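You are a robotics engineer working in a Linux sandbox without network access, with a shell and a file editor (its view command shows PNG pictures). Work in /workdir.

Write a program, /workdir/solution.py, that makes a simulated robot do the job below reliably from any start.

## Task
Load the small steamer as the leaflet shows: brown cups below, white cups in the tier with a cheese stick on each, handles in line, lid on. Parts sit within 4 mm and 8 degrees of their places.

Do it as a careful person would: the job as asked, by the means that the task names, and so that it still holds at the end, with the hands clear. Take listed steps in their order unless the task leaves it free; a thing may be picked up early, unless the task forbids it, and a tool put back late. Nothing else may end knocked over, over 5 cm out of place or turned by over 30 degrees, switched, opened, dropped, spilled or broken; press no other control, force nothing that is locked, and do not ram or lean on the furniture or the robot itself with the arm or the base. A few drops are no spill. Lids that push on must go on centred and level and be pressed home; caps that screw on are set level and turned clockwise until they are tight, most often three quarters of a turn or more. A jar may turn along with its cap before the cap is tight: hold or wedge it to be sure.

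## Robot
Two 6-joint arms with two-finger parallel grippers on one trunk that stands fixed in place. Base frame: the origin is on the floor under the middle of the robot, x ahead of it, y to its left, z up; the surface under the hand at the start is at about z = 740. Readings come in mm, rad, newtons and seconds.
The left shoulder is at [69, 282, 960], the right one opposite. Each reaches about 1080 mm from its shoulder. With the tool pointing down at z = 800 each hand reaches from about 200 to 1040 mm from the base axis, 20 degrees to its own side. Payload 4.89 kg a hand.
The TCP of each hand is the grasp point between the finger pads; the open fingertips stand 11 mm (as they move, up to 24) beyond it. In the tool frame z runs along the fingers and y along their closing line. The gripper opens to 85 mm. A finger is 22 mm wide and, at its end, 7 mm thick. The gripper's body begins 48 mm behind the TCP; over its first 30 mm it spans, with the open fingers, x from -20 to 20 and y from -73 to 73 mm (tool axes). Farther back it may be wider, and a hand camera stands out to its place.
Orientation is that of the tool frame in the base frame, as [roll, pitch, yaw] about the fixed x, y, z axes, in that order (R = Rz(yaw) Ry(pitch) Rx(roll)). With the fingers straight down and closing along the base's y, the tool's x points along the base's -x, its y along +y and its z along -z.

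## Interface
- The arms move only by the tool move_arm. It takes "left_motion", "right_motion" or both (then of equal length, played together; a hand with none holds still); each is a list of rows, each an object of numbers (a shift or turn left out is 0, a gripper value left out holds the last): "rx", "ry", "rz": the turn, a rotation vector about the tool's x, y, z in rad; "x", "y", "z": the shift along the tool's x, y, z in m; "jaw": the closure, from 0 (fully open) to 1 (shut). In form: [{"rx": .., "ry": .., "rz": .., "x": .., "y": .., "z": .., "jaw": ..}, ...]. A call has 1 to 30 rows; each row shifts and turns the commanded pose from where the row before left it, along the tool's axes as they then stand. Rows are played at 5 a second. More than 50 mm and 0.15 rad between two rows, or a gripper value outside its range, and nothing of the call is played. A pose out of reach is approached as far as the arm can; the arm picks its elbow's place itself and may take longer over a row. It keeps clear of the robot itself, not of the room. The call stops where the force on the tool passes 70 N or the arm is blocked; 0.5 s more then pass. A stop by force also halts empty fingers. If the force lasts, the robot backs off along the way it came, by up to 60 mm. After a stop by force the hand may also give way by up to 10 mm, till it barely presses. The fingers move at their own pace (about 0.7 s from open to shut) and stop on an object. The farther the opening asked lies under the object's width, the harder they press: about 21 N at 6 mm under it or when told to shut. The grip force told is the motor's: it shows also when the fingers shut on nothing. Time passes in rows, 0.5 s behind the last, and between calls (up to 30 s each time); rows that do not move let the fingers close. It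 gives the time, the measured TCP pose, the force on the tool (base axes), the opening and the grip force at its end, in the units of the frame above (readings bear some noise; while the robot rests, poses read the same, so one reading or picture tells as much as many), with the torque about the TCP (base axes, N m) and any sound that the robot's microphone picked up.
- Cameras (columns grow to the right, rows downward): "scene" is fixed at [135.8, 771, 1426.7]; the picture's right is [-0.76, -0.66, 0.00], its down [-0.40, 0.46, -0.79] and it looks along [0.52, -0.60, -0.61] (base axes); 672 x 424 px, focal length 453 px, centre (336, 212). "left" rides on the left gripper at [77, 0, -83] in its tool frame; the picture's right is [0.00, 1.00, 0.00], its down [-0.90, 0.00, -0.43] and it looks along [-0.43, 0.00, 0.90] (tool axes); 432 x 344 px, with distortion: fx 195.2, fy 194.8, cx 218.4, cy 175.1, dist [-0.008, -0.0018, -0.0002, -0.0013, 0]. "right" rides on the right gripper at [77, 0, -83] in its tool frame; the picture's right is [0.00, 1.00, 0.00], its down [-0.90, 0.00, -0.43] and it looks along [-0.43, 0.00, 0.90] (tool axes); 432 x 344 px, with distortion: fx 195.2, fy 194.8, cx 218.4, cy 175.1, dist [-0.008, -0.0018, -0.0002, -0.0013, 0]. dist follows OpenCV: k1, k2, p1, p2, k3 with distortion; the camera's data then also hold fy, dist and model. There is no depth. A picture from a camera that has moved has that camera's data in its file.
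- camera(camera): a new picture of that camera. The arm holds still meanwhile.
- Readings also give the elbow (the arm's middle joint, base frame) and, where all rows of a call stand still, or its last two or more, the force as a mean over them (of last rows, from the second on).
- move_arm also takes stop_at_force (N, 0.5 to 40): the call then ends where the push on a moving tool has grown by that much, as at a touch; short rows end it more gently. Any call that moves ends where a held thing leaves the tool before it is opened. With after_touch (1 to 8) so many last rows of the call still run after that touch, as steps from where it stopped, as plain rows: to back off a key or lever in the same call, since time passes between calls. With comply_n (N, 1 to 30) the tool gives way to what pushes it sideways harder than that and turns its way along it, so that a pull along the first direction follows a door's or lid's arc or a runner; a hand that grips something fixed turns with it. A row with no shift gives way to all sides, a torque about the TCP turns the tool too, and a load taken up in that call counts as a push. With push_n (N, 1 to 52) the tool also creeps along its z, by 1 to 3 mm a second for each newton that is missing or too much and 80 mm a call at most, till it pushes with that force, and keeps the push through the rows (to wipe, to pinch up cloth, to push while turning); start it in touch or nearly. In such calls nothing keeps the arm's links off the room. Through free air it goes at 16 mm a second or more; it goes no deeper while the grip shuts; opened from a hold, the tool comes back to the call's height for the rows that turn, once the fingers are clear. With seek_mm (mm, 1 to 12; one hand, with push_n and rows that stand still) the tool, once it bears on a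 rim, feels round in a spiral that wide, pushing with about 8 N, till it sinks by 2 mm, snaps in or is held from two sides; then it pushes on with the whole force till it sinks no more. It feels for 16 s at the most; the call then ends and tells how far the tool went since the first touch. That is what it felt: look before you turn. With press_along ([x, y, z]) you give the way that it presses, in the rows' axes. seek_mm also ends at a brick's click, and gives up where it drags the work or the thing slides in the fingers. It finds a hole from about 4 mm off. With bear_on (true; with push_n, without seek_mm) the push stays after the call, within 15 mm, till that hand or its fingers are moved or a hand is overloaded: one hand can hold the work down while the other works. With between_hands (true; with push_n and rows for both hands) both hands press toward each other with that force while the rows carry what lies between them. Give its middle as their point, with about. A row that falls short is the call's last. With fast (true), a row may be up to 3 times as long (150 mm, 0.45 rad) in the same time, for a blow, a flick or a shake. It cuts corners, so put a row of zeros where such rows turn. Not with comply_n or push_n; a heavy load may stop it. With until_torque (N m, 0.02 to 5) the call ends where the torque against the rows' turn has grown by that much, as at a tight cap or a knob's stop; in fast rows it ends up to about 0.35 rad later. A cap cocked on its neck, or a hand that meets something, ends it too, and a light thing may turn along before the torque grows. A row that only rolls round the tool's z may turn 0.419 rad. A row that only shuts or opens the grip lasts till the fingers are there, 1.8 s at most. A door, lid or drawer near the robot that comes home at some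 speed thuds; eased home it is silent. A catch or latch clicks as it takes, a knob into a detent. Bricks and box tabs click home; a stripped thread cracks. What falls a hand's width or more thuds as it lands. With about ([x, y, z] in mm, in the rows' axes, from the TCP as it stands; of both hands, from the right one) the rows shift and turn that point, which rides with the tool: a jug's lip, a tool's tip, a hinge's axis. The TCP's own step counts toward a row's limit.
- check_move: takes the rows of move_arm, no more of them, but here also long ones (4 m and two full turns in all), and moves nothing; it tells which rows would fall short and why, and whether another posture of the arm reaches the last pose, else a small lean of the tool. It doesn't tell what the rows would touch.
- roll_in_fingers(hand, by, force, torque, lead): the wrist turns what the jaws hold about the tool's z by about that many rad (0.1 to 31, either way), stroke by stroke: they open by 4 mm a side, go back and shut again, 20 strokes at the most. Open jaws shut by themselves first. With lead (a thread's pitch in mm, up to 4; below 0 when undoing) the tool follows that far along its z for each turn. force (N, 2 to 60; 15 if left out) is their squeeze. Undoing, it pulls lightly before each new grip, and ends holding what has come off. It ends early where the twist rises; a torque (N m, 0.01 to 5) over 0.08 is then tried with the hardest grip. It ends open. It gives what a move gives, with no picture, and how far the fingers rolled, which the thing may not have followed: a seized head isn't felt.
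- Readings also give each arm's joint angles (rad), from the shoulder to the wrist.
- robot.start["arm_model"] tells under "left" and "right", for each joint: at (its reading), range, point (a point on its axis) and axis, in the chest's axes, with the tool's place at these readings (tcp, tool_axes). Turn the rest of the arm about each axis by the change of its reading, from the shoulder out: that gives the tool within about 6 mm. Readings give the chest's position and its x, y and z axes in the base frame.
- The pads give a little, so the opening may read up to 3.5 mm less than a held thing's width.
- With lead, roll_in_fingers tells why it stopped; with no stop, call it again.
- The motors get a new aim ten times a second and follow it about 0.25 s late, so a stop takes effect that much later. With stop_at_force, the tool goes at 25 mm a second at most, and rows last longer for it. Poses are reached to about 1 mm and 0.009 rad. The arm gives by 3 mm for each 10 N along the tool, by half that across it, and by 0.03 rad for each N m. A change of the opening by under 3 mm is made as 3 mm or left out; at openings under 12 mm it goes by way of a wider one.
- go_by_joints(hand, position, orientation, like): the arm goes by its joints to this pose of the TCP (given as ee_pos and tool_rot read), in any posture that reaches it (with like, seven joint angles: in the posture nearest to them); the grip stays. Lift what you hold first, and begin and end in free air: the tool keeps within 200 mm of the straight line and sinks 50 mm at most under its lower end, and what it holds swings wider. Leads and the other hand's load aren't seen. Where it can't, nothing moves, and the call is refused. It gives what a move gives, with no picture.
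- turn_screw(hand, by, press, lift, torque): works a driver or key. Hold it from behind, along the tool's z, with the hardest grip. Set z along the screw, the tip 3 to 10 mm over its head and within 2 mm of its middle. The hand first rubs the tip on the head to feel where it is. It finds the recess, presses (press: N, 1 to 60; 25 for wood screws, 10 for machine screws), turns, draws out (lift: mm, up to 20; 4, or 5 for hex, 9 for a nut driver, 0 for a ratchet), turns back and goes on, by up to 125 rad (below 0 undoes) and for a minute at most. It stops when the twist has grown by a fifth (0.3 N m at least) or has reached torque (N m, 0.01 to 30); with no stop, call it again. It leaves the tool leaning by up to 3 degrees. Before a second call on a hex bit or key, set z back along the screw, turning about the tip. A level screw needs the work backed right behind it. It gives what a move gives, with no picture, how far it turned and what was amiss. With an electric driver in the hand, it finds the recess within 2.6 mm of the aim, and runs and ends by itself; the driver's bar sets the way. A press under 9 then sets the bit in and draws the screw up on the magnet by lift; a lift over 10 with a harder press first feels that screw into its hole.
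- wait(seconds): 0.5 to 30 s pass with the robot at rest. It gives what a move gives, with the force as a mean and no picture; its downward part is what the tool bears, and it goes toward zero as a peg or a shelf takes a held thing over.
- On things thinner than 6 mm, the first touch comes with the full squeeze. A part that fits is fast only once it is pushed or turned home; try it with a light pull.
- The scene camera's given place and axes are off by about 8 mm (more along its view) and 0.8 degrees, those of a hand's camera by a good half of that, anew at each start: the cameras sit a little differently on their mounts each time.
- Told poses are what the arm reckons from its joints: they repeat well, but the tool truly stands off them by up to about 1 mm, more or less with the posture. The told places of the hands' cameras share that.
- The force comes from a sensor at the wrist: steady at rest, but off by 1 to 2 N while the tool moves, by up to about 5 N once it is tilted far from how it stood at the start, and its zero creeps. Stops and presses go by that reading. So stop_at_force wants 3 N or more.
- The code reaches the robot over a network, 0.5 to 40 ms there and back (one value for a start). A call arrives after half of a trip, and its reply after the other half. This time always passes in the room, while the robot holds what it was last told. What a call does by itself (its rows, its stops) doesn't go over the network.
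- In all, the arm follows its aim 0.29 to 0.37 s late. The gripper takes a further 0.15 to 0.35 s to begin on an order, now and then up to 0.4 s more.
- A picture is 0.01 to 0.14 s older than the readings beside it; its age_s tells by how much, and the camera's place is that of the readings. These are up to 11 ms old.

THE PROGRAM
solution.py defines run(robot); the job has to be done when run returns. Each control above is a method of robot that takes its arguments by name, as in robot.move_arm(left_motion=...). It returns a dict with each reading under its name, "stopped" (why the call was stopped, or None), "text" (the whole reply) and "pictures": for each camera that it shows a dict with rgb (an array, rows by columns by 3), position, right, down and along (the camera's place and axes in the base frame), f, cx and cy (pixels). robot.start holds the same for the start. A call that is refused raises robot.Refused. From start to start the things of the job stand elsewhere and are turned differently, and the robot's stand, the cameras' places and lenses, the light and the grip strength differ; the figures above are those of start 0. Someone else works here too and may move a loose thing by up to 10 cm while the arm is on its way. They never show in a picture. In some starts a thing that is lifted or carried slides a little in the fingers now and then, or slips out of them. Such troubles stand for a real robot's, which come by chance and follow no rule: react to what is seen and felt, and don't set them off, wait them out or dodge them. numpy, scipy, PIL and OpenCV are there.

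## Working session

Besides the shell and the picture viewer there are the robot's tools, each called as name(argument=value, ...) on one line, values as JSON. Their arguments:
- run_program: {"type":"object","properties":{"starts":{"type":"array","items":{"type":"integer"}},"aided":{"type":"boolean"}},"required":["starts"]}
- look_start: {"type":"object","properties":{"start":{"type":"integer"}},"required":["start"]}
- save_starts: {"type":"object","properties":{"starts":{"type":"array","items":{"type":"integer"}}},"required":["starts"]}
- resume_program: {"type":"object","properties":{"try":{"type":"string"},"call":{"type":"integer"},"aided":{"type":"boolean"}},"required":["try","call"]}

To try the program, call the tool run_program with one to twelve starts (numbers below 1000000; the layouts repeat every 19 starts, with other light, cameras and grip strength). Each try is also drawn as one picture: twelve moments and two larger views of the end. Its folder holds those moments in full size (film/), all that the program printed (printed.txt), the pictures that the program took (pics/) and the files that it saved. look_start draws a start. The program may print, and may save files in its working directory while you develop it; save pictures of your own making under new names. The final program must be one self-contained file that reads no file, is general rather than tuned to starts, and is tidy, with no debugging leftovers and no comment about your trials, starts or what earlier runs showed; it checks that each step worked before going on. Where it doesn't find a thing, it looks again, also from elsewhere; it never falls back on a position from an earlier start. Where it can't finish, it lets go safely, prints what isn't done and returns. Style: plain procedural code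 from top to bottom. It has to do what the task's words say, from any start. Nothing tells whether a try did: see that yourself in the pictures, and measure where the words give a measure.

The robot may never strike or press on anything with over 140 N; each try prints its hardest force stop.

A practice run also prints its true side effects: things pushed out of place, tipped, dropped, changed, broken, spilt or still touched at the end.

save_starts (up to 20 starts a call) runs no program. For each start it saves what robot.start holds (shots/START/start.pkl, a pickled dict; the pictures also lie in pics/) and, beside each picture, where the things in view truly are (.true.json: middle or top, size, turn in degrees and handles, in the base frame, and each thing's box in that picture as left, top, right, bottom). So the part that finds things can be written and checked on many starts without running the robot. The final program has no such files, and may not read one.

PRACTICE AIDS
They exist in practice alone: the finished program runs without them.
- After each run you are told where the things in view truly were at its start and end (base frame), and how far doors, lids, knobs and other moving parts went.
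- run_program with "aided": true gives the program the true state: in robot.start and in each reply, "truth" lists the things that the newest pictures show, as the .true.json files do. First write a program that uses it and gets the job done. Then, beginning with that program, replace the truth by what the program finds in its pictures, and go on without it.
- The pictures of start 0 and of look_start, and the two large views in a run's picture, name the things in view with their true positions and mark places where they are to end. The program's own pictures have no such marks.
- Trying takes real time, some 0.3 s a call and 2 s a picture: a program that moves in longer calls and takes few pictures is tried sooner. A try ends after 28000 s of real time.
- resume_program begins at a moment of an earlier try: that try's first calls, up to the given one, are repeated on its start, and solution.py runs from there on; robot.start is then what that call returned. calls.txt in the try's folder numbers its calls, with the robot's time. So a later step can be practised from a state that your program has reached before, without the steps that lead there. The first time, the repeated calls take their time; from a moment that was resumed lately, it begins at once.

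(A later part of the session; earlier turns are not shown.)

```bash
cd /workdir && cat src/b_cam.py src/c_see.py
```

```text
# ---------------------------------------------------------------- cameras

def told_mount(hand):
    """Place and axes of a hand's camera in the tool frame, as the robot tells them."""
    picture = state.robot.start["pictures"][hand]
    p, R = tool_pose(hand)
    axes = np.column_stack([picture["right"], picture["down"], picture["along"]])
    return R.T @ (picture["position"] - p), Rotation.from_matrix(R.T @ axes).as_matrix()


def snap(hand):
    """A picture with the tool's pose; "log" holds the logarithms of its colours."""
    picture = state.robot.camera(camera=hand)["pictures"][hand]
    p, R = tool_pose(hand)
    return {"hand": hand, "p": p, "R": R, "opening": opening_of(hand), "holes": [],
            "log": np.log(cv2.GaussianBlur(picture["rgb"].astype(np.float32), (0, 0), 0.6) + 8),
            "focal": np.array([picture["f"], picture.get("fy", picture["f"])]),
            "centre": np.array([picture["cx"], picture["cy"]]),
            "dist": np.array(picture.get("dist", np.zeros(5)), float)}


def camera_pose(shot):
    p, R = state.mount[shot["hand"]]
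    return shot["p"] + shot["R"] @ p, shot["R"] @ R


def project(shot, points):
    eye, axes = camera_pose(shot)
    q = (points - eye) @ axes
    depth = np.maximum(q[..., 2], 0.4 * length(q))
    x, y = q[..., 0] / depth, q[..., 1] / depth
    k1, k2, p1, p2, k3 = shot["dist"]
    r2 = x * x + y * y
    radial = 1 + r2 * (k1 + r2 * (k2 + r2 * k3))
    bent = [x * radial + 2 * p1 * x * y + p2 * (r2 + 2 * x * x), y * radial + p1 * (r2 + 2 * y * y) + 2 * p2 * x * y]
    return np.stack(bent, -1) * shot["focal"] + shot["centre"]


def on_level(shot, pixels, z):
    """Where the rays through pixels meet the level z."""
    eye, axes = camera_pose(shot)
    flat = (np.reshape(pixels, (-1, 1, 2)) - shot["centre"]) / shot["focal"]
    flat = cv2.undistortPoints(flat, np.eye(3), shot["dist"]).reshape(-1, 2)
    rays = np.column_stack([flat, np.ones(len(flat))]) @ axes.T
    return eye + rays * (z - eye[2]) / np.minimum(rays[:, 2:], -0.05)


def pixel_values(image, pixels, outside=None):
    """Values of an image at a table of pixels; beyond its edge the edge's values, or outside."""
    border = cv2.BORDER_REPLICATE if outside is None else cv2.BORDER_CONSTANT
    return cv2.remap(image, pixels.astype(np.float32), None, cv2.INTER_LINEAR, borderMode=border, borderValue=outside)


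def sample(shot, image, points, outside=None):
    return pixel_values(image, project(shot, points), outside)


def plane_grid(p, R, half, step):
    u = np.arange(-half, half + step / 2, step)
    return p + u[None, :, None] * R[:, 0] + u[:, None, None] * R[:, 1]


def unhidden(shot):
    """Mask of the pixels that the hand itself does not cover."""
    mask = np.ones(shot["log"].shape[:2], np.float32)
    tip, half = fingertip(shot["opening"]), shot["opening"] / 2
    boxes = [((-21, 21), (-40, 40), (-62, -48))]
    for side in (-1, 1):
        boxes.append(((-12, 12), (side * (half - 1), side * (half + 8)), (tip - 40, tip + 1)))
        boxes.append(((-21, 21), (side * (half - 1), side * (half + 33)), (-62, tip - 35)))
        boxes.append(((-21, 21), (side * 10, side * 72), (-70, tip - 55)))
    for box in boxes:
        corners = placed(np.array(np.meshgrid(*box)).reshape(3, -1).T, shot["p"], shot["R"])
        cv2.fillConvexPoly(mask, cv2.convexHull(project(shot, corners).astype(np.int32)), 0)
    return mask


def viewpoints(hand, target, distance):
    """Reachable, free tool poses from which the target shows above the fingers, and how steep each view is."""
    eye, axes = state.mount[hand]
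    lean, spin = (a.ravel() for a in np.meshgrid(np.arange(-20.0, 51, 5), np.arange(-165.0, 166, 15)))
    out = heading(target - state.shoulder[hand]) - np.degrees(ARM_OFFSET[hand] / gap(target, state.shoulder[hand]))
    R = pointing_down(out, lean) @ turn(Z, spin)
    sight = (R @ axes @ turn(X, 13.0))[..., 2]
    p = target - distance * sight - R @ eye
    good = reachable(hand, p, R, 8) & (sight[:, 2] < -0.6)
    p, R, sight = p[good], R[good], sight[good]
    good = clearance(hand, p, R, FULL_OPENING, obstacles()).min(-1) > 20
    return p[good], R[good], np.degrees(np.arccos(-sight[good, 2]))


def look_at(hand, target, distance, unlike=()):
    """Take a picture of a place from nearly straight above, or with the hand turned and tilted unlike in other shots."""
    park(other_hand(hand))
    p, R, slant = viewpoints(hand, target, distance)
    if len(p) == 0:
        raise Trouble(f"the {hand} hand cannot look at {np.round(target)}")
    cost = slant + 0.06 * abs(arm_posture(hand, p, R)[1] - arm_posture(hand, *tool_pose(hand))[1])
    if unlike:
        differences = [length((R - shot["R"])[..., 0]) + 2.5 * length((R - shot["R"])[..., 2]) for shot in unlike]
        cost = np.maximum(slant - 28, 0) / 5 - np.min(differences, 0)
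    best = np.argmin(cost)
    travel(hand, p[best], R[best], FULL_OPENING)
    return snap(hand)


# ---------------------------------------------------------------- the pot and the tier

SIX = np.arange(0.0, 360, 60)
HOLES = np.vstack([np.zeros(3), circle(20, SIX), circle(94, np.arange(0, 360, 20))]
                  + [np.vstack([seat, seat + circle(12.5, SIX)]) for seat in circle(SEAT_RADIUS, SIX)])


def spot_map(shot, grid, step):
    """How much each point of a grid looks like a hole: a round spot that is darker or redder than the metal."""
    patch = sample(shot, shot["log"], grid)
    spots = 0
    for channel in (-patch[..., 2], patch[..., 0] - patch[..., 2]):
        smooth = cv2.GaussianBlur(channel, (0, 0), 1.9 / step)
        xx, yy, xy = (cv2.Sobel(smooth, -1, *order) / step ** 2 for order in ((2, 0), (0, 2), (1, 1)))
        spots = spots + np.maximum(-(xx + yy) / 2 - np.hypot((xx - yy) / 2, xy), 0)
    return spots * sample(shot, unhidden(shot), grid, 0)


def search_plate(shot, kind, around, half):
    """Best match of the hole pattern on the level of a point, and its score; the yaw holds up to sixths of a turn."""
    step, size = 1.25, 78
    grid = plane_grid(around, np.eye(3), half + size * step, step)
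    spots = cv2.GaussianBlur(np.minimum(spot_map(shot, grid, step) / 0.05, 1), (0, 0), 0.8)
    spots -= cv2.GaussianBlur(spots, (0, 0), 5)
    best = (-np.inf, None)
    for yaw in np.arange(0, 60, 2.0):
        cells = np.round(HOLES @ turn(Z, yaw).T / step).astype(int) + size
        pattern = np.zeros((2 * size + 1, 2 * size + 1), np.float32)
        pattern[cells[:, 1], cells[:, 0]] = 1 / len(HOLES)
        _, score, _, (col, row) = cv2.minMaxLoc(cv2.matchTemplate(spots, pattern, cv2.TM_CCORR))
        if score > best[0]:
            best = (score, thing(kind, grid[row + size, col + size], turn(Z, yaw)))
    return best


def turned_like(match, plate, period):
    """A match with, of the yaws that look alike, the one nearest to the plate's."""
    return dict(match, R=turn(Z, yaw_of(plate) + wrap(yaw_of(match) - yaw_of(plate), period)))


def nearest_plate(shot, plate):
    """The best match of the hole pattern close to a plate's pose."""
    matches = [search_plate(shot, plate["kind"], plate["p"] + dz * Z, 35) for dz in range(-20, 21, 5)]
    return turned_like(max(matches, key=lambda match: match[0])[1], plate, 60)


def find_holes(shot, plate, within):
    """Numbers and pixels of the holes that show near where the plate's pose puts them."""
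    step, half = 0.5, 106
    spots = spot_map(shot, plane_grid(plate["p"], plate["R"], half, step), step)
    reach, offsets = int(within / step), np.arange(-6, 7)
    numbers, found = [], []
    for number, (col, row) in enumerate(np.round((HOLES[:, :2] + half) / step).astype(int)):
        window = spots[row - reach:row + reach + 1, col - reach:col + reach + 1]
        peak = np.array(np.unravel_index(window.argmax(), window.shape)) - reach
        if window.max() > 0.04 and abs(peak).max() < reach:
            row, col = row + peak[0], col + peak[1]
            weight = np.maximum(spots[row - 6:row + 7, col - 6:col + 7] - 0.3 * window.max(), 0)
            middle = np.array([weight.sum(0) @ offsets, weight.sum(1) @ offsets]) / weight.sum() + (col, row)
            numbers.append(number)
            found.append([*(middle * step - half), 0])
    return np.array(numbers, int), project(shot, placed(np.reshape(found, (-1, 3)), plate["p"], plate["R"]))


def shifted(item, change):
    """A thing moved by (x, y, z) and turned by a rotation vector in degrees; or a stack of such."""
    spin = Rotation.from_rotvec(change[..., 3:], degrees=True).as_matrix()
    return thing(item["kind"], item["p"] + change[..., :3], spin @ item["R"])


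def fit_plate(shot, plate, leeway):
    """The plate's pose from its holes, and the numbers of those that agree; leeway holds six spreads."""
    fitted, agreeing = plate, np.array([], int)
    for within in (5.0, 2.5):
        numbers, pixels = find_holes(shot, fitted, within)
        if len(numbers) < 6:
            return plate, numbers[:0]

        def misfit(change):
            moved = shifted(plate, change)
            return np.append(project(shot, placed(HOLES[numbers], moved["p"], moved["R"])) - pixels,
                             0.4 * change / leeway)

        fit = least_squares(misfit, np.zeros(6), loss="soft_l1", f_scale=0.4)
        fitted = shifted(plate, fit.x)
        agreeing = numbers[length(fit.fun[:-6].reshape(-1, 2)) < 0.9]
    return fitted, agreeing


def line_up_with_handles(shots, plate):
    """Of the three ways to read the hole pattern, the one that has dark handles on its x axis."""
    bars = np.array([(side * HANDLE_RADIUS, t, RIM_OVER_PLATE[plate["kind"]] - 11)
                     for side in (-1, 1) for t in np.linspace(-24, 24, 9)])
    options = turn(Z, SIX[:3]) @ plate["R"]
    darkness = 0
    for shot in shots:
        light = shot["log"].mean(-1)
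        on, inside, outside = (placed(bars * [scale, 1, 1], plate["p"], options) for scale in (1, 0.9, 1.1))
        around = np.minimum(sample(shot, light, inside), sample(shot, light, outside))
        seen = np.min([sample(shot, unhidden(shot), points, 0) for points in (on, inside, outside)], 0)
        darkness = darkness + (np.clip(around - sample(shot, light, on), -0.3, 1) * seen).mean(1)
    return thing(plate["kind"], plate["p"], options[np.argmax(darkness)])


def calibrate(hand, pot, attempt):
    """Fit the camera's true mount to views of the pot's plate from several sides; returns the pot's pose."""
    told, shots, sightings = state.mount[hand], [], []
    for number, distance in enumerate((260, 220, 250, 210, 270, 220, 250, 230, 240)):
        shot = look_at(hand, pot["p"] + circle(40, 137 * number + 60 * attempt), distance, shots)
        shots.append(shot)
        plate, agreeing = fit_plate(shot, nearest_plate(shot, pot), np.array([10, 10, 10, 2, 2, 5]))
        if len(agreeing) >= 30:
            sightings.append((shot, *find_holes(shot, plate, 2.0)))
        if len(sightings) == 6:
            break
    if len(sightings) < 4:
        raise Trouble(f"the {hand} camera does not see the pot's plate well enough")

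    def misfit(change):
        state.mount[hand] = (told[0] + change[:3], told[1] @ Rotation.from_rotvec(change[3:6], True).as_matrix())
        moved = shifted(pot, np.array([*change[6:9], 0, 0, change[9]]))
        errors = [project(shot, placed(HOLES[numbers], moved["p"], moved["R"])) - pixels
                  for shot, numbers, pixels in sightings]
        return np.vstack(errors).ravel()

    fit = least_squares(misfit, np.zeros(10), loss="soft_l1", f_scale=0.4)
    rise = state.board["p"][2] + PLATE_HEIGHT["pot"] - pot["p"][2]
    if abs(fit.x[8] - rise) < 3:
        fit = least_squares(lambda change: np.append(misfit(change), 30 * (change[8] - rise)),
                            np.r_[fit.x[:8], rise, fit.x[9]], loss="soft_l1", f_scale=0.4)
    if np.median(abs(misfit(fit.x))) > 0.5:
        state.mount[hand] = told
        raise Trouble(f"the {hand} camera's views of the pot do not agree")
    return line_up_with_handles(shots, shifted(pot, np.array([*fit.x[6:9], 0, 0, fit.x[9]])))

# ---------------------------------------------------------------- colours and edges

def tints(log):
    """How much redder than green, and greener than blue, a picture or its samples are."""
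    return log[..., :2] - log[..., 1:]


def ramp(value, none, full):
    return np.clip((value - none) / (full - none), 0, 1)


def likeness(shot, kind):
    """How much each pixel has the colour of a kind of thing, judged against the board's wood.

    Where a warm light makes the wood nearby yellower, a white cup may be yellower by as much.
    """
    red, yellow = np.moveaxis(tints(shot["log"]) - state.wood[shot["hand"]], -1, 0)
    if kind == "brown cup":
        return ramp(red, 0.15, 0.35)
    if kind == "stick":
        overexposed = ramp(shot["log"][..., 1], np.log(243), np.log(260))
        return ramp(yellow * (1 + 1.5 * overexposed) - 1.2 * np.maximum(abs(red + 0.06) - 0.08, 0), 0.08, 0.34)
    warmth = yellow - 0.38 * np.minimum(red, 0)
    wood = ((abs(red) < 0.12) & (abs(yellow - 0.04) < 0.1)).astype(np.float32)
    nearby = cv2.blur(warmth * wood, (91, 91)) / (cv2.blur(wood, (91, 91)) + 0.05)
    return ramp(warmth - np.maximum(nearby, 0), -0.04, -0.10)


def in_sight(shot, points, hiding):
    """Which of a table of points are in the picture, and hidden neither by the hand nor by the given round things."""
    eye = camera_pose(shot)[0]
    seen = sample(shot, unhidden(shot), points, 0) > 0.99
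    for item in hiding:
        radius = CUP_RIM if item["kind"] in CUPS else RIM_RADIUS
        top = item["p"][2] + RIM_OVER_PLATE.get(item["kind"], CUP_HEIGHT)
        share = np.clip((top - points[..., 2:]) / (eye[2] - points[..., 2:]), 0, 1)
        within = gap(np.linspace(points, points + (eye - points) * share, 5), item["p"]) < radius
        open_to_above = points[..., 2] > item["p"][2] - 2 if item["kind"] != "lid" else points[..., 2] > top
        seen &= within.all(0) & open_to_above | ~within.any(0)
    return seen


def arcs(radius, z, count, sign=0):
    """Edge runs around a circle."""
    angles = (np.arange(3.0 * count) * 120 / count).reshape(count, 3)
    return [(circle(radius, run, z), circle(1.0, run + 90), z * Z, sign) for run in angles]


def edges(kind, eye):
    """The edges that show from eye, in the thing's own axes, as runs of three points.

    Returns the points, their directions, a point on the inner side of each run, and whether the picture gets
    brighter (1) or darker (-1) toward that side, or may do either (0).
    """
    runs = []
    if kind == "stick":
        centre = STICK_SIZE * Z / 2
        for along, a, b in ((X, Y, Z), (Y, Z, X), (Z, X, Y)):
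            for faces in np.array([[a, b], [a, -b], [-a, b], [-a, -b]]):
                middle = centre + faces.sum(0) * (STICK_SIZE / 2 - STICK_BEVEL)
                facing = faces @ (eye - middle) / length(eye)
                if facing.prod() < 0 or along is not Z and facing.min() > 0.15:
< truncated lines 305-339 >
...ions / np.sqrt(len(elite)) * 1.25
    return mean


def edge_image(shot, kind):
    """Brightness and tints; on a brown cup, white glints count as dark, lest they be taken for its rim."""
    image = np.dstack([shot["log"].mean(-1), tints(shot["log"]) * 1.5])
    if kind == "brown cup":
        image[..., 0] += 5 * np.clip(image[..., 1] / 1.5 - state.wood[shot["hand"]][0] - 0.2, -0.3, 0)
    return image


def fit_edges(shot, item, spreads, held=False):
    """A cup, a stick or the lid moved onto the picture's edges, and how strong these are, from 0 to 1.

    The six spreads tell how far it may shift and turn: in the base's axes or, if it is held, in the tool's axes and
    about the point that is gripped. A white cup's rim is the brighter side only on the board.
    """
    kind, p, R, eye = item["kind"], item["p"], item["R"], camera_pose(shot)[0]
    points, directions, inner, signs = edges(kind, (eye - p) @ R)
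    shows = in_sight(shot, placed(points, p, R), [] if held or kind == "lid" else known(*BIG)).all(1)
    if shows.mean() < 0.25:
        return item, 0.0
    model = np.concatenate([points, points + directions, inner[:, None]], 1)[shows].reshape(-1, 3)
    signs = np.minimum(signs[shows], not held and is_loose(item)) * (tilt_of(item) < 45)
    image = edge_image(shot, kind)
    blur = 0.25 * max(spreads[:3]) * shot["focal"][0] / length(eye - p)
    doubt = np.divide(0.004, np.square(spreads), out=np.zeros(6), where=np.array(spreads) > 0)
    frame = np.kron(np.eye(2), shot["R"].T if held else np.eye(3))
    frame[3:, :3] = np.cross(np.radians(frame[3:, 3:]), -(KNOB_MIDDLE if kind == "lid" else CUP_HEIGHT) * R[:, 2]) * held

    def score(changes, width):
        poses = shifted(item, changes @ frame)
        pixels = project(shot, placed(model, poses["p"], poses["R"])).reshape(len(changes), -1, 7, 2)
        on, along, within = pixels[:, :, :3], pixels[:, :, 3:6] - pixels[:, :, :3], pixels[:, :, 6:] - pixels[:, :, :3]
        inward = along[..., ::-1] * [1, -1] / length(along)[..., None] * (0.7 + blur * width)
        inward *= np.sign((inward * within).sum(-1, keepdims=True))
        step = np.subtract(*(pixel_values(image, (on + side * inward).reshape(len(changes), -1, 2)) for side in (1, -1)))
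        step = step.reshape(len(changes), -1, 3, 3).mean(2)
        step = np.tanh(np.where(signs, signs * step[..., 0], length(step)) / 0.25)
        return step.mean(1) - np.square(changes) @ doubt

    change = best_change(score, spreads)
    return shifted(item, change @ frame), score(change[None], 0)[0]


# ---------------------------------------------------------------- finding things

def middle_of(item):
    return item["p"] + item["R"][..., 2] * {"stick": STICK_THICKNESS, "lid": 0}.get(item["kind"], CUP_HEIGHT) / 2


def floor_under(kind, place):
    """Height of what a small thing rests on there: a cup's batter, a vessel's plate, the board or the table."""
    floors = [item["p"][2] for item in known("pot", "tier") if gap(place, item["p"]) < RIM_RADIUS]
    floors += [cup["p"][2] + BATTER_HEIGHT for cup in known(*CUPS)
               if kind == "stick" and tilt_of(cup) < 45 and gap(place, cup["p"]) < CUP_MOUTH - 6]
    on_the_board = board_distance(place) < (3 if kind == "stick" else 10)
    return max(floors + [state.board["p"][2] if on_the_board else state.table])


def resting(kind, place, floor, R):
    """A thing with the axes R at rest on a level, with its middle over a place."""
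    middle = middle_of(thing(kind, 0 * Z, R))
    if kind == "stick":
        rise = abs(R[2]) @ STICK_SIZE / 2 - middle[2]
    else:
        rise = CUP_FOOT * length(R[2, :2]) + PLATE_HEIGHT.get(kind, 0)
    return thing(kind, [*(place[:2] - middle[:2]), floor + rise], R)


def find_board(shots, around):
    """The board's pose: where its outline holds the most wood and the least of the green table."""
    step, half = 2.0, 680
    grid = plane_grid(around, np.eye(3), half, step)
    seen = [sample(shot, unhidden(shot), grid, 0) for shot in shots]
    wood = sum(np.clip(8 * tints(sample(shot, shot["log"], grid))[..., 0], -1, 1) * mask
               for shot, mask in zip(shots, seen)) / (sum(seen) + 0.1)
    size = tuple(int(cells) // 2 * 2 + 1 for cells in 2 * BOARD_HALF / step)
    best = (-np.inf, None)
    for yaw in np.arange(-10.0, 10.2, 0.5):
        turned = cv2.warpAffine(wood, cv2.getRotationMatrix2D((half / step, half / step), yaw, 1), wood.shape)
        _, score, _, (col, row) = cv2.minMaxLoc(cv2.boxFilter(turned, -1, size, borderType=cv2.BORDER_CONSTANT))
        if score > best[0]:
            best = (score, thing("board", around + turn(Z, yaw) @ (grid[row, col] - around), turn(Z, yaw)))
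    return best[1]


def table_margin(shots):
    """How far the green table goes on in front of the board."""
    margins = np.arange(6.0, 90, 1.5)
    strip = np.stack(np.broadcast_arrays(-BOARD_HALF[0] - margins[:, None], np.linspace(-1, 1, 60) * BOARD_HALF[1],
                                         -BOARD_THICKNESS), -1)
    strip = placed(strip, state.board["p"], state.board["R"])
    red = np.hstack([np.where(in_sight(shot, strip, []), tints(sample(shot, shot["log"], strip))[..., 0], np.nan)
                     for shot in shots])
    red = np.nanmedian(red, 1)
    return margins[np.argmax(red[2:] - red[:-2]) + 1]


def wood_tint(shots):
    spots = np.array([[(x, y, 0) for x in np.linspace(-0.9, 0.9, 15) for y in np.linspace(-0.9, 0.9, 35)]])
    spots = placed(spots * np.append(BOARD_HALF, 0), state.board["p"], state.board["R"])
    tint = np.vstack([tints(sample(shot, shot["log"], spots))[in_sight(shot, spots, [])] for shot in shots])
    return np.median(tint[(tint[:, 0] > 0.03) & (tint[:, 1] > 0.12)], 0)


def find_vessel(kind, shots, z, levels=(0,)):
    """The best match of a vessel's plate in any of the pictures, if it is a clear one."""
    matches = [search_plate(shot, kind, on_level(shot, shot["centre"], z + level)[0], 280)
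               for shot in shots for level in levels]
    score, vessel = max(matches, key=lambda match: match[0])
    return dict(vessel, p=np.append(vessel["p"][:2], z)) if score > {"pot": 0.33, "tier": 0.2}[kind] else None


def possible_lids(shot, around, half, away_from):
    """Lids fitted to the three spots over a level that look most like the black knob, each with its score."""
    grid = plane_grid(around + KNOB_MIDDLE * Z, np.eye(3), half, 3.0)
    light = sample(shot, shot["log"], grid).mean(-1)
    dark = cv2.GaussianBlur(light, (0, 0), 9) - cv2.GaussianBlur(light, (0, 0), 3)
    dark *= cv2.erode(sample(shot, unhidden(shot), grid, 0), np.ones((9, 9))) * (board_distance(grid) < 60)
    for vessel in away_from:
        dark *= gap(grid, vessel["p"]) > 1.8 * RIM_RADIUS
    lids = []
    for _ in range(3):
        knob = grid[np.unravel_index(dark.argmax(), dark.shape)]
        lid, strength = fit_edges(shot, thing("lid", knob - KNOB_MIDDLE * Z, np.eye(3)), [4, 4, 0, 0, 0, 0])
        lids.append(((dark.max() + 2 * strength) * colour_share(shot, lid), lid))
        dark *= gap(grid, knob) > 40
    return lids


def find_lid(shots):
    """The lid on the board, by its black knob, its grey metal and its circles, if it shows clearly."""
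    lids = [lid for shot in shots for lid in possible_lids(shot, state.board["p"], 580, known("pot", "tier"))]
    score, lid = max(lids, key=lambda match: match[0])
    return lid if score > 0.8 else None


def colour_share(shot, item):
    """How much of a cup, a stick or the lid has its colour."""
    if item["kind"] == "stick":
        points = np.array([(x, y, 8) for x in (-3, 3) for y in (-8, 0, 8)])
    elif item["kind"] == "lid":
        points = circle(LID_CIRCLES[2][0], np.arange(0, 360, 15), LID_CIRCLES[2][1])
    else:
        rings = [(15, 27), (19, 29), (23, 30)] if tilt_of(item) < 45 else [(13, 5), (14, 15), (16, 25)]
        points = np.vstack([circle(radius, np.arange(0, 360, 30), z) for radius, z in rings])
    return sample(shot, likeness(shot, item["kind"]), placed(points, item["p"], item["R"])[None]).mean()


def shows_whole(shot, item):
    """Whether a cup or a stick would be in plain view, near enough and not seen from the side."""
    middle, eye = middle_of(item), camera_pose(shot)[0]
    radius, heights = (12, [[2], [5]]) if item["kind"] == "stick" else (25, [[12], [16]])
    around = middle + circle(radius, np.arange(0, 360, 30), np.array(heights))
    hiding = [other for other in known(*BIG, *CUPS) if other["kind"] in BIG or gap(middle_of(other), middle) > 30]
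    return gap(middle, eye) < min(250, 1.1 * (eye[2] - middle[2])) and in_sight(shot, around, hiding).mean() > 0.9


def rim_map(shot, grid, step):
    """How much each point of a grid looks like the middle of a cup's thin, bright rim."""
    light = sample(shot, shot["log"], grid).mean(-1)
    total = 0
    for angle in np.arange(0.0, 360, 20):
        inside, on, outside = (
            cv2.warpAffine(light, np.column_stack([np.eye(2), circle(-radius / step, angle)[:2]]), light.shape,
                           borderMode=cv2.BORDER_REPLICATE) for radius in (20.4, 23.2, 26.5))
        total = total + np.clip((on - np.maximum(inside, outside)) / 0.06, -1, 1)
    return total / 18


def seen_size(kind, lying):
    """Height over the floor and radius of the patch that a small thing shows from above."""
    return (8, 6) if kind == "stick" else (21, 15) if lying else (CUP_HEIGHT, 21)


def likely_places(shot, kind, vessel, lying):
    """Middles of the patches that look like a kind of thing, in a vessel or else on and beside the board."""
    eye, step = camera_pose(shot)[0], 1.5
    height, radius = seen_size(kind, lying)
    if vessel:
        height += BATTER_HEIGHT if kind == "stick" else 0
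        grid = plane_grid(vessel["p"] + height * Z, np.eye(3), 130, step)
        free = gap(grid, vessel["p"]) < RIM_RADIUS - 3
    else:
        grid = plane_grid(np.append(eye[:2], state.board["p"][2] + height), np.eye(3), 280, step)
        behind = eye + (grid - eye) * (eye[2] - state.table) / (eye[2] - grid[..., 2:])
        front = ((behind if lying else grid) - state.board["p"]) @ state.board["R"][:, 0] + BOARD_HALF[0]
        free = (front > 3 - state.margin) & (board_distance(grid) < 90) & (leaflet_distance(behind) > 0)
        for item in known(*BIG):
            free &= gap(grid, item["p"]) > RIM_RADIUS + 3
    free &= in_sight(shot, grid, known(*BIG))
    for cup in known(*CUPS) if lying else ():
        free &= (gap(grid, cup["p"]) > CUP_RIM + 8) | (tilt_of(cup) > 45)
    disc = cv2.getStructuringElement(cv2.MORPH_ELLIPSE, (int(2 * radius / step) + 1,) * 2).astype(np.float32)
    score = cv2.filter2D(sample(shot, likeness(shot, kind), grid) * free, -1, disc / disc.sum())
    if kind == "white cup" and not lying:
        score *= ramp(rim_map(shot, grid, step), -0.2, 0.8)
    places = []
    while score.max() > 0.35 and len(places) < 12:
        peak = grid[np.unravel_index(score.argmax(), score.shape)]
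        weight = np.maximum(score - 0.8 * score.max(), 0) * (gap(grid, peak) < 15)
        places.append(np.tensordot(weight, grid, 2) / weight.sum())
        score[gap(grid, places[-1]) < radius + 17] = 0
    return places


def rests(shot, kind, place, lying):
    """The spots, with their floors, where a small thing that is seen at a place may be resting."""
    eye, height = camera_pose(shot)[0], seen_size(kind, lying)[0]
    ray = (place - eye) / (place[2] - eye[2])
    spots = []
    for floor in {floor_under(kind, place + ray * dz) for dz in range(-30, 31, 5)}:
        spot = eye + ray * (floor + height - eye[2])
        if any(floor_under(kind, near) == floor for near in spot + circle(3, SIX)):
            spots.append((spot, floor))
    return spots


def hides_holes(shot, item):
    """Whether the holes that were seen and missed in a picture of a plate agree with a cup that stands or lies on it."""
    body = np.vstack([circle(CUP_FOOT - 2, np.arange(0, 360, 30), 2), circle(CUP_RIM - 2, np.arange(0, 360, 30), 28)])
    hull = cv2.convexHull(project(shot, placed(body, item["p"], item["R"])).astype(np.float32))
    behind = [seen for pixel, seen in shot["holes"] if cv2.pointPolygonTest(hull, pixel, False) > 0]
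    if tilt_of(item) > 45:
        return len(behind) >= 2 and not any(behind)
    return sum(behind) < 4


def has_room(item):
    """Whether a cup would be clear of the lid and of the vessels' walls, whose glints can look like a white one."""
    outside = [(gap(middle_of(item), big["p"]) - RIM_RADIUS, big["kind"]) for big in known(*BIG)]
    return all(distance > 12 or distance < -12 and kind != "lid" for distance, kind in outside)


def ways_to_rest(shot, kind, place, lying):
    """How a small thing that is seen at a place may be resting: lists of poses, each with spreads and a handicap.

    A stick may stand on its end, and a thing that has tipped off the board may lean on its edge.
    """
    if kind == "stick":
        faces, yaws = [(np.eye(3), 0), (turn(Y, 90) @ turn(Z, 90), 0.08)], (120, 180, 240)
        spreads = [2, 2, 0, 0, 0, 20]
    elif lying:
        faces, yaws, spreads = [(turn(Y, CUP_LYING_TILT), 0)], range(0, 360, 30), [7, 7, 0, 0, 0, 15]
    else:
        faces, yaws, spreads = [(np.eye(3), 0)], [0], [4 if kind == "brown cup" else 2] * 2 + [0] * 4
    ways = [([resting(kind, spot, floor, turn(Z, yaw) @ face) for yaw in yaws], spreads, handicap)
            for spot, floor in rests(shot, kind, place, lying) for face, handicap in faces]
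    if 2 < board_distance(place) < 30:
        sides = circle(1.0, yaw_of(state.board) + np.arange(0, 360, 90))
        outward = sides[np.argmax(board_distance(place + sides))]
        spot = place + (LEANING_OFFSET - board_distance(place)) * outward
        axes = turn(np.cross(Z, outward), LEANING_TILT) @ turn(Z, range(0, 180, 30) if kind == "stick" else [0])
        ways.append(([resting(kind, spot, state.table, R) for R in axes], [3, 3, 0, 4, 4, 12 * (kind == "stick")], 0))
    return ways


def identify(shot, kind, place, lying):
    """The cup or the stick that explains the picture at a place, if any."""
    needed, colour = (LYING_EVIDENCE if lying else EVIDENCE)[kind]
    best = None
    state.fits = []
    for guesses, spreads, handicap in ways_to_rest(shot, kind, place, lying):
        fits = [fit_edges(shot, guess, spreads) for guess in guesses]
        item = max(fits, key=lambda fit: fit[1] + 0.5 * colour_share(shot, fit[0]))[0]
        item, strength = fit_edges(shot, item, np.minimum(np.multiply(spreads, 0.5), [2, 2, 0, 2, 2, 6]))
        item["dbg"] = (strength, colour_share(shot, item))
        state.fits.append(item)
        strength -= handicap
        possible = kind != "white cup" or has_room(item) and (is_loose(item) or hides_holes(shot, item))
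        if strength > needed and possible and colour_share(shot, item) > colour:
            best, needed = dict(item, strength=strength, range=length(item["p"] - camera_pose(shot)[0])), strength
    return best
```

```bash
cd /workdir && sed -n 58,105p src/c_see.py; cat src/d_plan.py src/e_track.py
```

```text
        centre = STICK_SIZE * Z / 2
        for along, a, b in ((X, Y, Z), (Y, Z, X), (Z, X, Y)):
            for faces in np.array([[a, b], [a, -b], [-a, b], [-a, -b]]):
                middle = centre + faces.sum(0) * (STICK_SIZE / 2 - STICK_BEVEL)
                facing = faces @ (eye - middle) / length(eye)
                if facing.prod() < 0 or along is not Z and facing.min() > 0.15:
                    for shift in (-0.2, 0.2) if along is Y else (0,):
                        points = middle + np.outer(shift + np.array([-1, 0, 1]) * (0.14 if shift else 0.28), along) * STICK_SIZE
                        runs.append((points, np.tile(along, (3, 1)), centre, 0))
    elif kind == "lid":
        for radius, z in LID_CIRCLES:
            runs += arcs(radius, z, int(radius / 4))
    else:
        flare = (CUP_RIM - CUP_FOOT) / CUP_HEIGHT
        mouth, bottom = eye[2] > CUP_HEIGHT + 0.15 * length(eye), eye[2] < 0
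        circles = [(arcs(CUP_RIM, CUP_HEIGHT, 16, int(mouth and kind == "white cup")), mouth), (arcs(CUP_FOOT, 0, 16), bottom)]
        for around, whole in circles:
            runs += [run for run in around if whole or circle(1.0, heading(run[0][1]), -flare) @ eye > CUP_FOOT]
        runs += arcs(CUP_MOUTH, CUP_HEIGHT, 16, -1) if mouth else []
        turning = (CUP_FOOT + flare * eye[2]) / length(eye[:2])
        if abs(turning) < 0.9:
            for angle in heading(eye) + np.degrees(np.arccos(turning)) * np.array([-1, 1]):
                for z in np.linspace(3, CUP_HEIGHT - 5, 6).reshape(2, 3):
                    runs.append((circle(CUP_FOOT + flare * z, angle, z), np.tile(circle(flare, angle, 1.0), (3, 1)),
                                 z[1] * Z, 0))
    return [np.array(part) for part in zip(*runs)]


def best_change(score, spreads):
    """The shift and turn with the highest score, by sampling ever closer around the best ones so far.

    The score gets a stack of changes and a width that shrinks to 0.
    """
    draws = np.random.default_rng(0).uniform(-1.7, 1.7, (10, 160, 6))
    mean, scatter = np.zeros(6), np.diag(spreads)
    for number, draw in enumerate(draws):
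        changes = mean + draw @ scatter
        elite = changes[np.argsort(-score(changes, 0.5 ** number))[:20]]
        mean = elite.mean(0)
        _, sizes, directions = np.linalg.svd(elite - mean, full_matrices=False)
        scatter = sizes[:, None] * directions / np.sqrt(len(elite)) * 1.25
    return mean


def edge_image(shot, kind):
    """Brightness and tints; on a brown cup, white glints count as dark, lest they be taken for its rim."""
    image = np.dstack([shot["log"].mean(-1), tints(shot["log"]) * 1.5])
    if kind == "brown cup":

# ---------------------------------------------------------------- choosing grasps

def hold(kind, point, R, on_pad, width, handicap):
    """A way to hold a thing: its pose in the tool frame, when the tool has the axes R in the thing's frame.

    The thing's point lies at on_pad, measured from the middle of the fingertips.
    """
    p = np.asarray(on_pad) + fingertip(width) * Z - R.T @ point
    return dict(thing(kind, p, R.T), width=width, handicap=handicap)


def holds(kind):
    ways = []
    for tilt in np.arange(-50.0, 51, 5):
        R, handicap = pointing_down(0, tilt), (tilt / 100) ** 2 + 0.1 * max(tilt / 40, 0) ** 2
        if kind == "lid":
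            ways.append(hold(kind, KNOB_MIDDLE * Z, R, -11 * Z, 2 * KNOB_RADIUS, handicap))
        elif kind == "stick":
            corner = 11 * np.clip(tilt / 30, -0.75, 0.75)
            rise = (11 - abs(corner)) * abs(np.sin(np.radians(tilt)))
            for yaw, width, low, extra in ((90, STICK_WIDTH, 2.2, 0), (0, STICK_LENGTH, 6.2, 1.5)):
                ways += [hold(kind, (low + rise) * Z, pointing_down(yaw, tilt), (corner + aside) * X, width,
                              handicap + extra + abs(aside) / 12) for aside in ((0,) if tilt else (0, -5, 5, -9, 9, -12, 12))]
        elif kind == "tier":
            for angle in (40, 65, 90, 115, 140) if abs(tilt) in (0, 15, 30) else ():
                point = circle(RIM_RADIUS - 1.8, angle, RIM_OVER_PLATE["tier"])
                ways += [hold(kind, point, pointing_down(angle + side, tilt), -31 * Z, 4.0, handicap) for side in (-90, 90)]
        else:
            for depth, aside, extra in ((13, 0, 0), (9.5, 0, 0.15), (9, 5, 0.3), (7, 0, 0.5), (9, 7, 0.55), (6.5, 5.5, 0.6)):
                on_pad = aside * np.sign(tilt) * X - depth * Z
                ways.append(hold(kind, CUP_HEIGHT * Z, R, on_pad, 2 * CUP_RIM, handicap + extra))
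    return sorted(ways, key=lambda way: way["handicap"])


def tool_for(load, p, R):
    """Tool pose that puts a load, given in the tool frame, at a pose or at a stack of poses."""
    tool_R = R @ load["R"].T
    return p - tool_R @ load["p"], tool_R


def sidestep(item):
    """The level shift that gets a cup or a stick out from under a handle of the pot, if it is near one."""
    pot = known("pot")[0]
    along, across, _ = (item["p"] - pot["p"]) @ pot["R"]
    near = item["kind"] in SMALL and is_loose(item) and abs(along) < HANDLE_RADIUS + 40 and abs(across) < 65
    return near * np.copysign(HANDLE_RADIUS + 55 - abs(along), along) * pot["R"][:, 0]


def way_in(kind, p, aside):
    """Where the hand waits over a tool position, and from where it goes straight down to it."""
    hover = p + HOVER[kind] * Z + aside
    return hover, p + (CUP_HEIGHT + 4) * Z if aside.any() else hover


def best_pose(hand, load, target, opening, without, aside=0 * X):
    """Of the tool poses that have the load at the target, alike by its symmetry, the one with the most room.

    Returns a cost, which is infinite if there is no such pose, and the target turned to suit. A wrist roll near
    the load's "roll", if it has one, is preferred.
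    """
    spins = (0.0, 180.0) if load["kind"] in ("stick", "tier") else np.arange(0.0, 360, 7.5)
    frames = target["R"] @ turn(Z, spins)
    p, R = tool_for(load, target["p"], frames)
    hover, entry = way_in(load["kind"], p, aside)
    good = reachable(hand, p, R, 6) & reachable(hand, hover, R, 6) & (R[:, 2, 2] < -0.55)
    if not good.any():
        return np.inf, None
    frames, p, R, hover, entry = frames[good], p[good], R[good], hover[good], entry[good]
    rings = obstacles(without)
    rings = rings[beside(target["p"], rings) < np.where(rings[:, 4] > target["p"][2] + 40, 300, 170)]
    stages = [(p, False), (entry, False), ((entry + hover) / 2, False), (hover, True)] if aside.any() else [(p, True)]
    room = np.min([clearance(hand, at, R, opening, rings, from_above) for at, from_above in stages], 0)
    stretch, roll, _ = arm_posture(hand, hover, R)
    cost = np.exp(-room / 3).sum(-1) + np.exp((stretch - ARM_REACH) / 8) + 0.03 * (roll / 180) ** 2 + R[:, 2, 1] ** 2
    cost += 0.04 * length(R[..., 0] - tool_pose(hand)[1][:, 0]) + 0.12 * ((roll - load.get("roll", roll)) / 180) ** 2
    cost[room.min(-1) < 1] = np.inf
    return cost.min(), thing(target["kind"], target["p"], frames[np.argmin(cost)])


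def pick_pose(hand, load, item):
    """As best_pose, with the opening to use; the fingers open wide only where there is room for that."""
    best = (np.inf, None, None)
    for play, handicap in zip(PLAY[item["kind"]], (0, 0.3)):
        if handicap < best[0]:
            opening = load["width"] + 2 * play
            cost, frame = best_pose(hand, load, item, opening, [item, *under(item)], sidestep(item))
            if cost + handicap < best[0] and (handicap or is_loose(item)):
                best = (cost + handicap, frame, opening)
    return best


def put_pose(hand, load, goal, item=None):
    return best_pose(hand, load, goal, load["width"] + 2 * PLAY[goal["kind"]][1], [item, *under(goal)])


def is_loose(item):
    """Whether a thing stands on the board or the table, not in or on a vessel."""
    return not any(other is not item and gap(other["p"], item["p"]) < RIM_RADIUS + 40 * (item["kind"] in BIG)
                   and other["p"][2] < item["p"][2] + 5 for other in known("pot", "tier"))


def under(item):
    """The cup that a stick lies on, if any, as a list."""
    return [cup for cup in state.things if item["kind"] == "stick" and cup["kind"] == "white cup"
            and gap(cup["p"], item["p"]) < CUP_MOUTH]


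def tried_before(hand, item, load):
    """A cost for each earlier attempt at a thing that still lies there; no way is tried more than three times."""
    alike = [same_hand == hand and length(R - load["R"]).max() < 0.2
             for same_hand, p, R in state.attempts if length(p - item["p"]) < 10]
    return 0.15 * len(alike) + 0.5 * sum(alike) if sum(alike) < 3 else np.inf


def plan(items, goal):
    """The hand, the item and the hold that get one of the items to the goal best, or None."""
    least, best = np.inf, None
    for way in holds(goal["kind"]):
        for hand in HANDS:
            if way["handicap"] + 0.08 > least:
                return best
            cost, frame = put_pose(hand, way, goal, items[0])
            cost += way["handicap"]
            if cost + 0.08 < least:
                load = dict(way, roll=arm_posture(hand, *tool_for(way, frame["p"], frame["R"]))[1])
                for item in items:
                    total = cost + pick_pose(hand, load, item)[0] + tried_before(hand, item, load)
                    if total < least:
                        least, best = total, (hand, item, load)
    return best


# ---------------------------------------------------------------- keeping track

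def forget(item):
    state.things = [other for other in state.things if other is not item]


def missing():
    """The kinds of which not all things are known or in a hand."""
    held = state.held.load["kind"] if state.held else None
    return [kind for kind in BIG + SMALL if len(known(kind)) + (kind == held) < (6 if kind in SMALL else 1)]


def steamer():
    """The uppermost vessel of the steamer as it stands so far."""
    return known("tier" if "tier" in state.done else "pot")[0]


def uncovered(vessel):
    return not any(gap(item["p"], vessel["p"]) < RIM_RADIUS and item["p"][2] > vessel["p"][2] + 20 for item in known(*BIG))


def within(item, vessel):
    return gap(item["p"], vessel["p"]) < RIM_RADIUS and -5 < item["p"][2] - vessel["p"][2] < TIER_OVER_POT - 5


def relocate(vessel, pose):
    """Give a vessel a new pose, and take along what it holds, and the pot under a tier that is seated."""
    p, spin = vessel["p"], Rotation.from_matrix(pose["R"] @ vessel["R"].T).as_matrix()
    for item in state.things:
        if within(item, vessel) or "tier" in state.done and gap(item["p"], p) < RIM_RADIUS:
            item.update(p=pose["p"] + spin @ (item["p"] - p), R=spin @ item["R"])


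def holes_in_sight(shot, vessel, pose, hiding):
    """Which holes would show if the vessel, with the cups in it, were at a pose."""
    holes = placed(HOLES, pose["p"], pose["R"])
    cups = [thing(cup["kind"], pose["p"] + pose["R"] @ ((cup["p"] - vessel["p"]) @ vessel["R"]), cup["R"])
            for cup in known(*CUPS) if within(cup, vessel)] + list(hiding)
    shown = in_sight(shot, holes[None], [pose, *cups])[0]
    for cup in cups:
        shown &= gap(holes, cup["p"]) > CUP_RIM
    return shown


def plate_in(shot, vessel, guess, free, hiding=()):
    """The vessel's pose from its holes, if enough of those that should show lie near where the guess has them.

    A free vessel may be tilted, and may have anything beneath its holes.
    """
    fitted, agreeing = fit_plate(shot, guess, np.array([5, 5, 5, 3, 3, 3] if free else [3, 3, 1, 0.01, 0.01, 2]))
    expected = holes_in_sight(shot, vessel, fitted, hiding)
    fitted["dbg"] = (len(agreeing), expected.sum(), expected[agreeing].sum())
    if expected[agreeing].sum() < max(7, (0.25 if free else 0.4) * expected.sum()):
        return None
    pixels = project(shot, placed(HOLES, fitted["p"], fitted["R"]))
    shot["holes"] = [(tuple(pixel), number in agreeing) for number, pixel in enumerate(pixels)]
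    return fitted if free else thing(fitted["kind"], fitted["p"], turn(Z, yaw_of(fitted)))


def measure(shot, item, guess=None, hiding=()):
    """Bring the pose of the pot, the tier or the lid up to date; tells whether the picture shows it about there."""
    free = item["kind"] not in state.done and not is_loose(item)
    if item["kind"] == "lid":
        spreads = [2.5, 2.5, 2.5, 2, 2, 0] if free else [3, 3, 0, 0, 0, 0]
        others = [lid for score, lid in possible_lids(shot, item["p"], 150, []) if score > 0.6]
        fitted, strength = max((fit_edges(shot, lid, spreads) for lid in [item, *others]), key=lambda fit: fit[1])
        state.plate_dbg = [round(strength, 2), round(colour_share(shot, fitted), 2)]
        if strength < 0.24 or colour_share(shot, fitted) < 0.6:
            return False
        item.update(fitted)
        return True
    fitted = plate_in(shot, item, guess or item, free, hiding)
    if fitted:
        relocate(item, fitted)
    return fitted is not None


def confirm(shot, item, hiding=()):
    """Measure the pot, the tier or the lid; it is no trouble if too little of a plate shows to tell."""
    hidden = item["kind"] != "lid" and holes_in_sight(shot, item, item, hiding).sum() < 14
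    if not (measure(shot, item, None, hiding) or hidden or follow(shot, item, hiding)):
        raise Trouble(f"the {item['kind']} is not where it was")


def same_thing(a, b):
    """Whether two sightings are too near each other to be two things, allowing for a mistaken floor."""
    reach = 12.5 if a["kind"] == "stick" else 35
    return gap(middle_of(a), middle_of(b)) < reach + min(abs(a["p"][2] - b["p"][2]), 12)


def differs(a, b):
    turned = a["kind"] == "stick" and abs(wrap(yaw_of(a) - yaw_of(b), 180)) > 15
    return turned or length(middle_of(a) - middle_of(b)) > 4 or abs(tilt_of(a) - tilt_of(b)) > 30


def observe_kind(shot, kind, vessel, tipped):
    """Bring the things of one kind up to date, in a vessel or else on the board; tipped adds a search for lying cups."""
    here = [item for item in known(kind) if (within(item, vessel) if vessel else is_loose(item))]
    watched = [item for item in here if shows_whole(shot, item)]
    places = [(place, False) for place in likely_places(shot, kind, vessel, False)]
    for item in watched:
        lying = tilt_of(item) > 45
        place = np.append(middle_of(item)[:2], floor_under(kind, middle_of(item)) + seen_size(kind, lying)[0])
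        if lying or not any(length(place - other) < 3 for other, _ in places):
            places.append((place, lying))
    if tipped and kind in CUPS:
        places += [(place, True) for place in likely_places(shot, kind, vessel, True)]
    found = [item for place, lying in places if (item := identify(shot, kind, place, lying))]
    kept = []
    for item in sorted(found, key=lambda item: (tilt_of(item) > 45, -item["strength"])):
        if any(same_thing(item, other) for other in kept) or not shows_whole(shot, item):
            continue
        kept.append(item)
        old = next((other for other in here if same_thing(item, other)), None)
        if old is None and (not vessel or kind in missing()):
            state.things.append(item)
        elif old and item["range"] < old["range"] * (2 if differs(item, old) else 1.3):
            old.update(item)
    for item in watched:
        near = length(item["p"] - camera_pose(shot)[0]) < 1.3 * max(item["range"], 200)
        if not any(same_thing(item, other) for other in found) and (near or colour_share(shot, item) < 0.1):
            forget(item)


def observe(shot, vessel=None, tipped=()):
    """Bring the cups and sticks on the board, and in a vessel that has been measured in this picture, up to date."""
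    for kind in SMALL:
        if kind not in state.done:
            if vessel and (kind == "brown cup" or "tier" in state.done):
                observe_kind(shot, kind, vessel, kind in tipped)
            observe_kind(shot, kind, None, kind in tipped)


def look_from_either(place, distance):
    """A picture of a place by the hand on its side, or else by the other one; None if neither can."""
    hands = HANDS if (place - state.board["p"]) @ state.board["R"][:, 1] > 0 else HANDS[::-1]
    for hand in hands:
        if len(viewpoints(hand, place, distance)[0]):
            return look_at(hand, place, distance)
    return None


def inspect(item):
    """Look at the pot, the tier or the lid from above, follow it if it has moved, and see what it holds."""
    for distance in (240, 340, 240, 400, 260):
        shot = look_from_either(item["p"] + (40 * Z if item["kind"] == "lid" else 0), distance)
        if shot and measure(shot, item) and distance < 300:
            return observe(shot, item if item["kind"] != "lid" and uncovered(item) else None, missing())
        if shot and distance > 300:
            follow(shot, item)
    if item["kind"] != "pot" and item["kind"] not in state.done:
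        forget(item)
    raise Trouble(f"the {item['kind']} is not where it was")


def follow(shot, item, hiding=()):
    """Find the pot, the tier or the lid anew in a picture of where it was."""
    if item["kind"] == "lid":
        return measure(shot, item)
    guess = search_plate(shot, item["kind"], item["p"], 140)[1]
    guess = turned_like(guess, item, 60) if item is steamer() else turned_like(line_up_with_handles([shot], guess), item, 180)
    return measure(shot, item, guess, hiding)


def on_board(x, y):
    return state.board["p"] + state.board["R"] @ [x, y, 0]


def notice_big(shots):
    """Add the tier and the lid to the known things, if they are missing and stand on the board in the pictures."""
    if "tier" in missing():
        tier = find_vessel("tier", shots, state.board["p"][2] + PLATE_HEIGHT["tier"])
        if tier and gap(tier["p"], known("pot")[0]["p"]) > 1.9 * RIM_RADIUS:
            state.things.append(line_up_with_handles(shots, tier))
    if "lid" in missing():
        state.things += filter(None, [find_lid(shots)])


def search(near=()):
    """Look at ever more places until nothing is missing, each time from a little elsewhere."""
    state.searches += 1
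    views = [(place, 300) for place in near]
    if set(missing()) & set(BIG):
        views += [(on_board(70, y), 380) for y in (-330, 330, -150, 150)]
    views += [(on_board(-195, y), 280) for y in (-420, -280, -140, 0, 140, 280, 420)]
    views += [(on_board(x, y), 320) for x in (-60, 140) for y in (450, 170, -170, -450)]
    for place, distance in views:
        shot = missing() and look_from_either(place + circle(30, 137 * state.searches), distance)
        if shot:
            notice_big([shot])
            observe(shot)
            observe(shot, None, missing())
```

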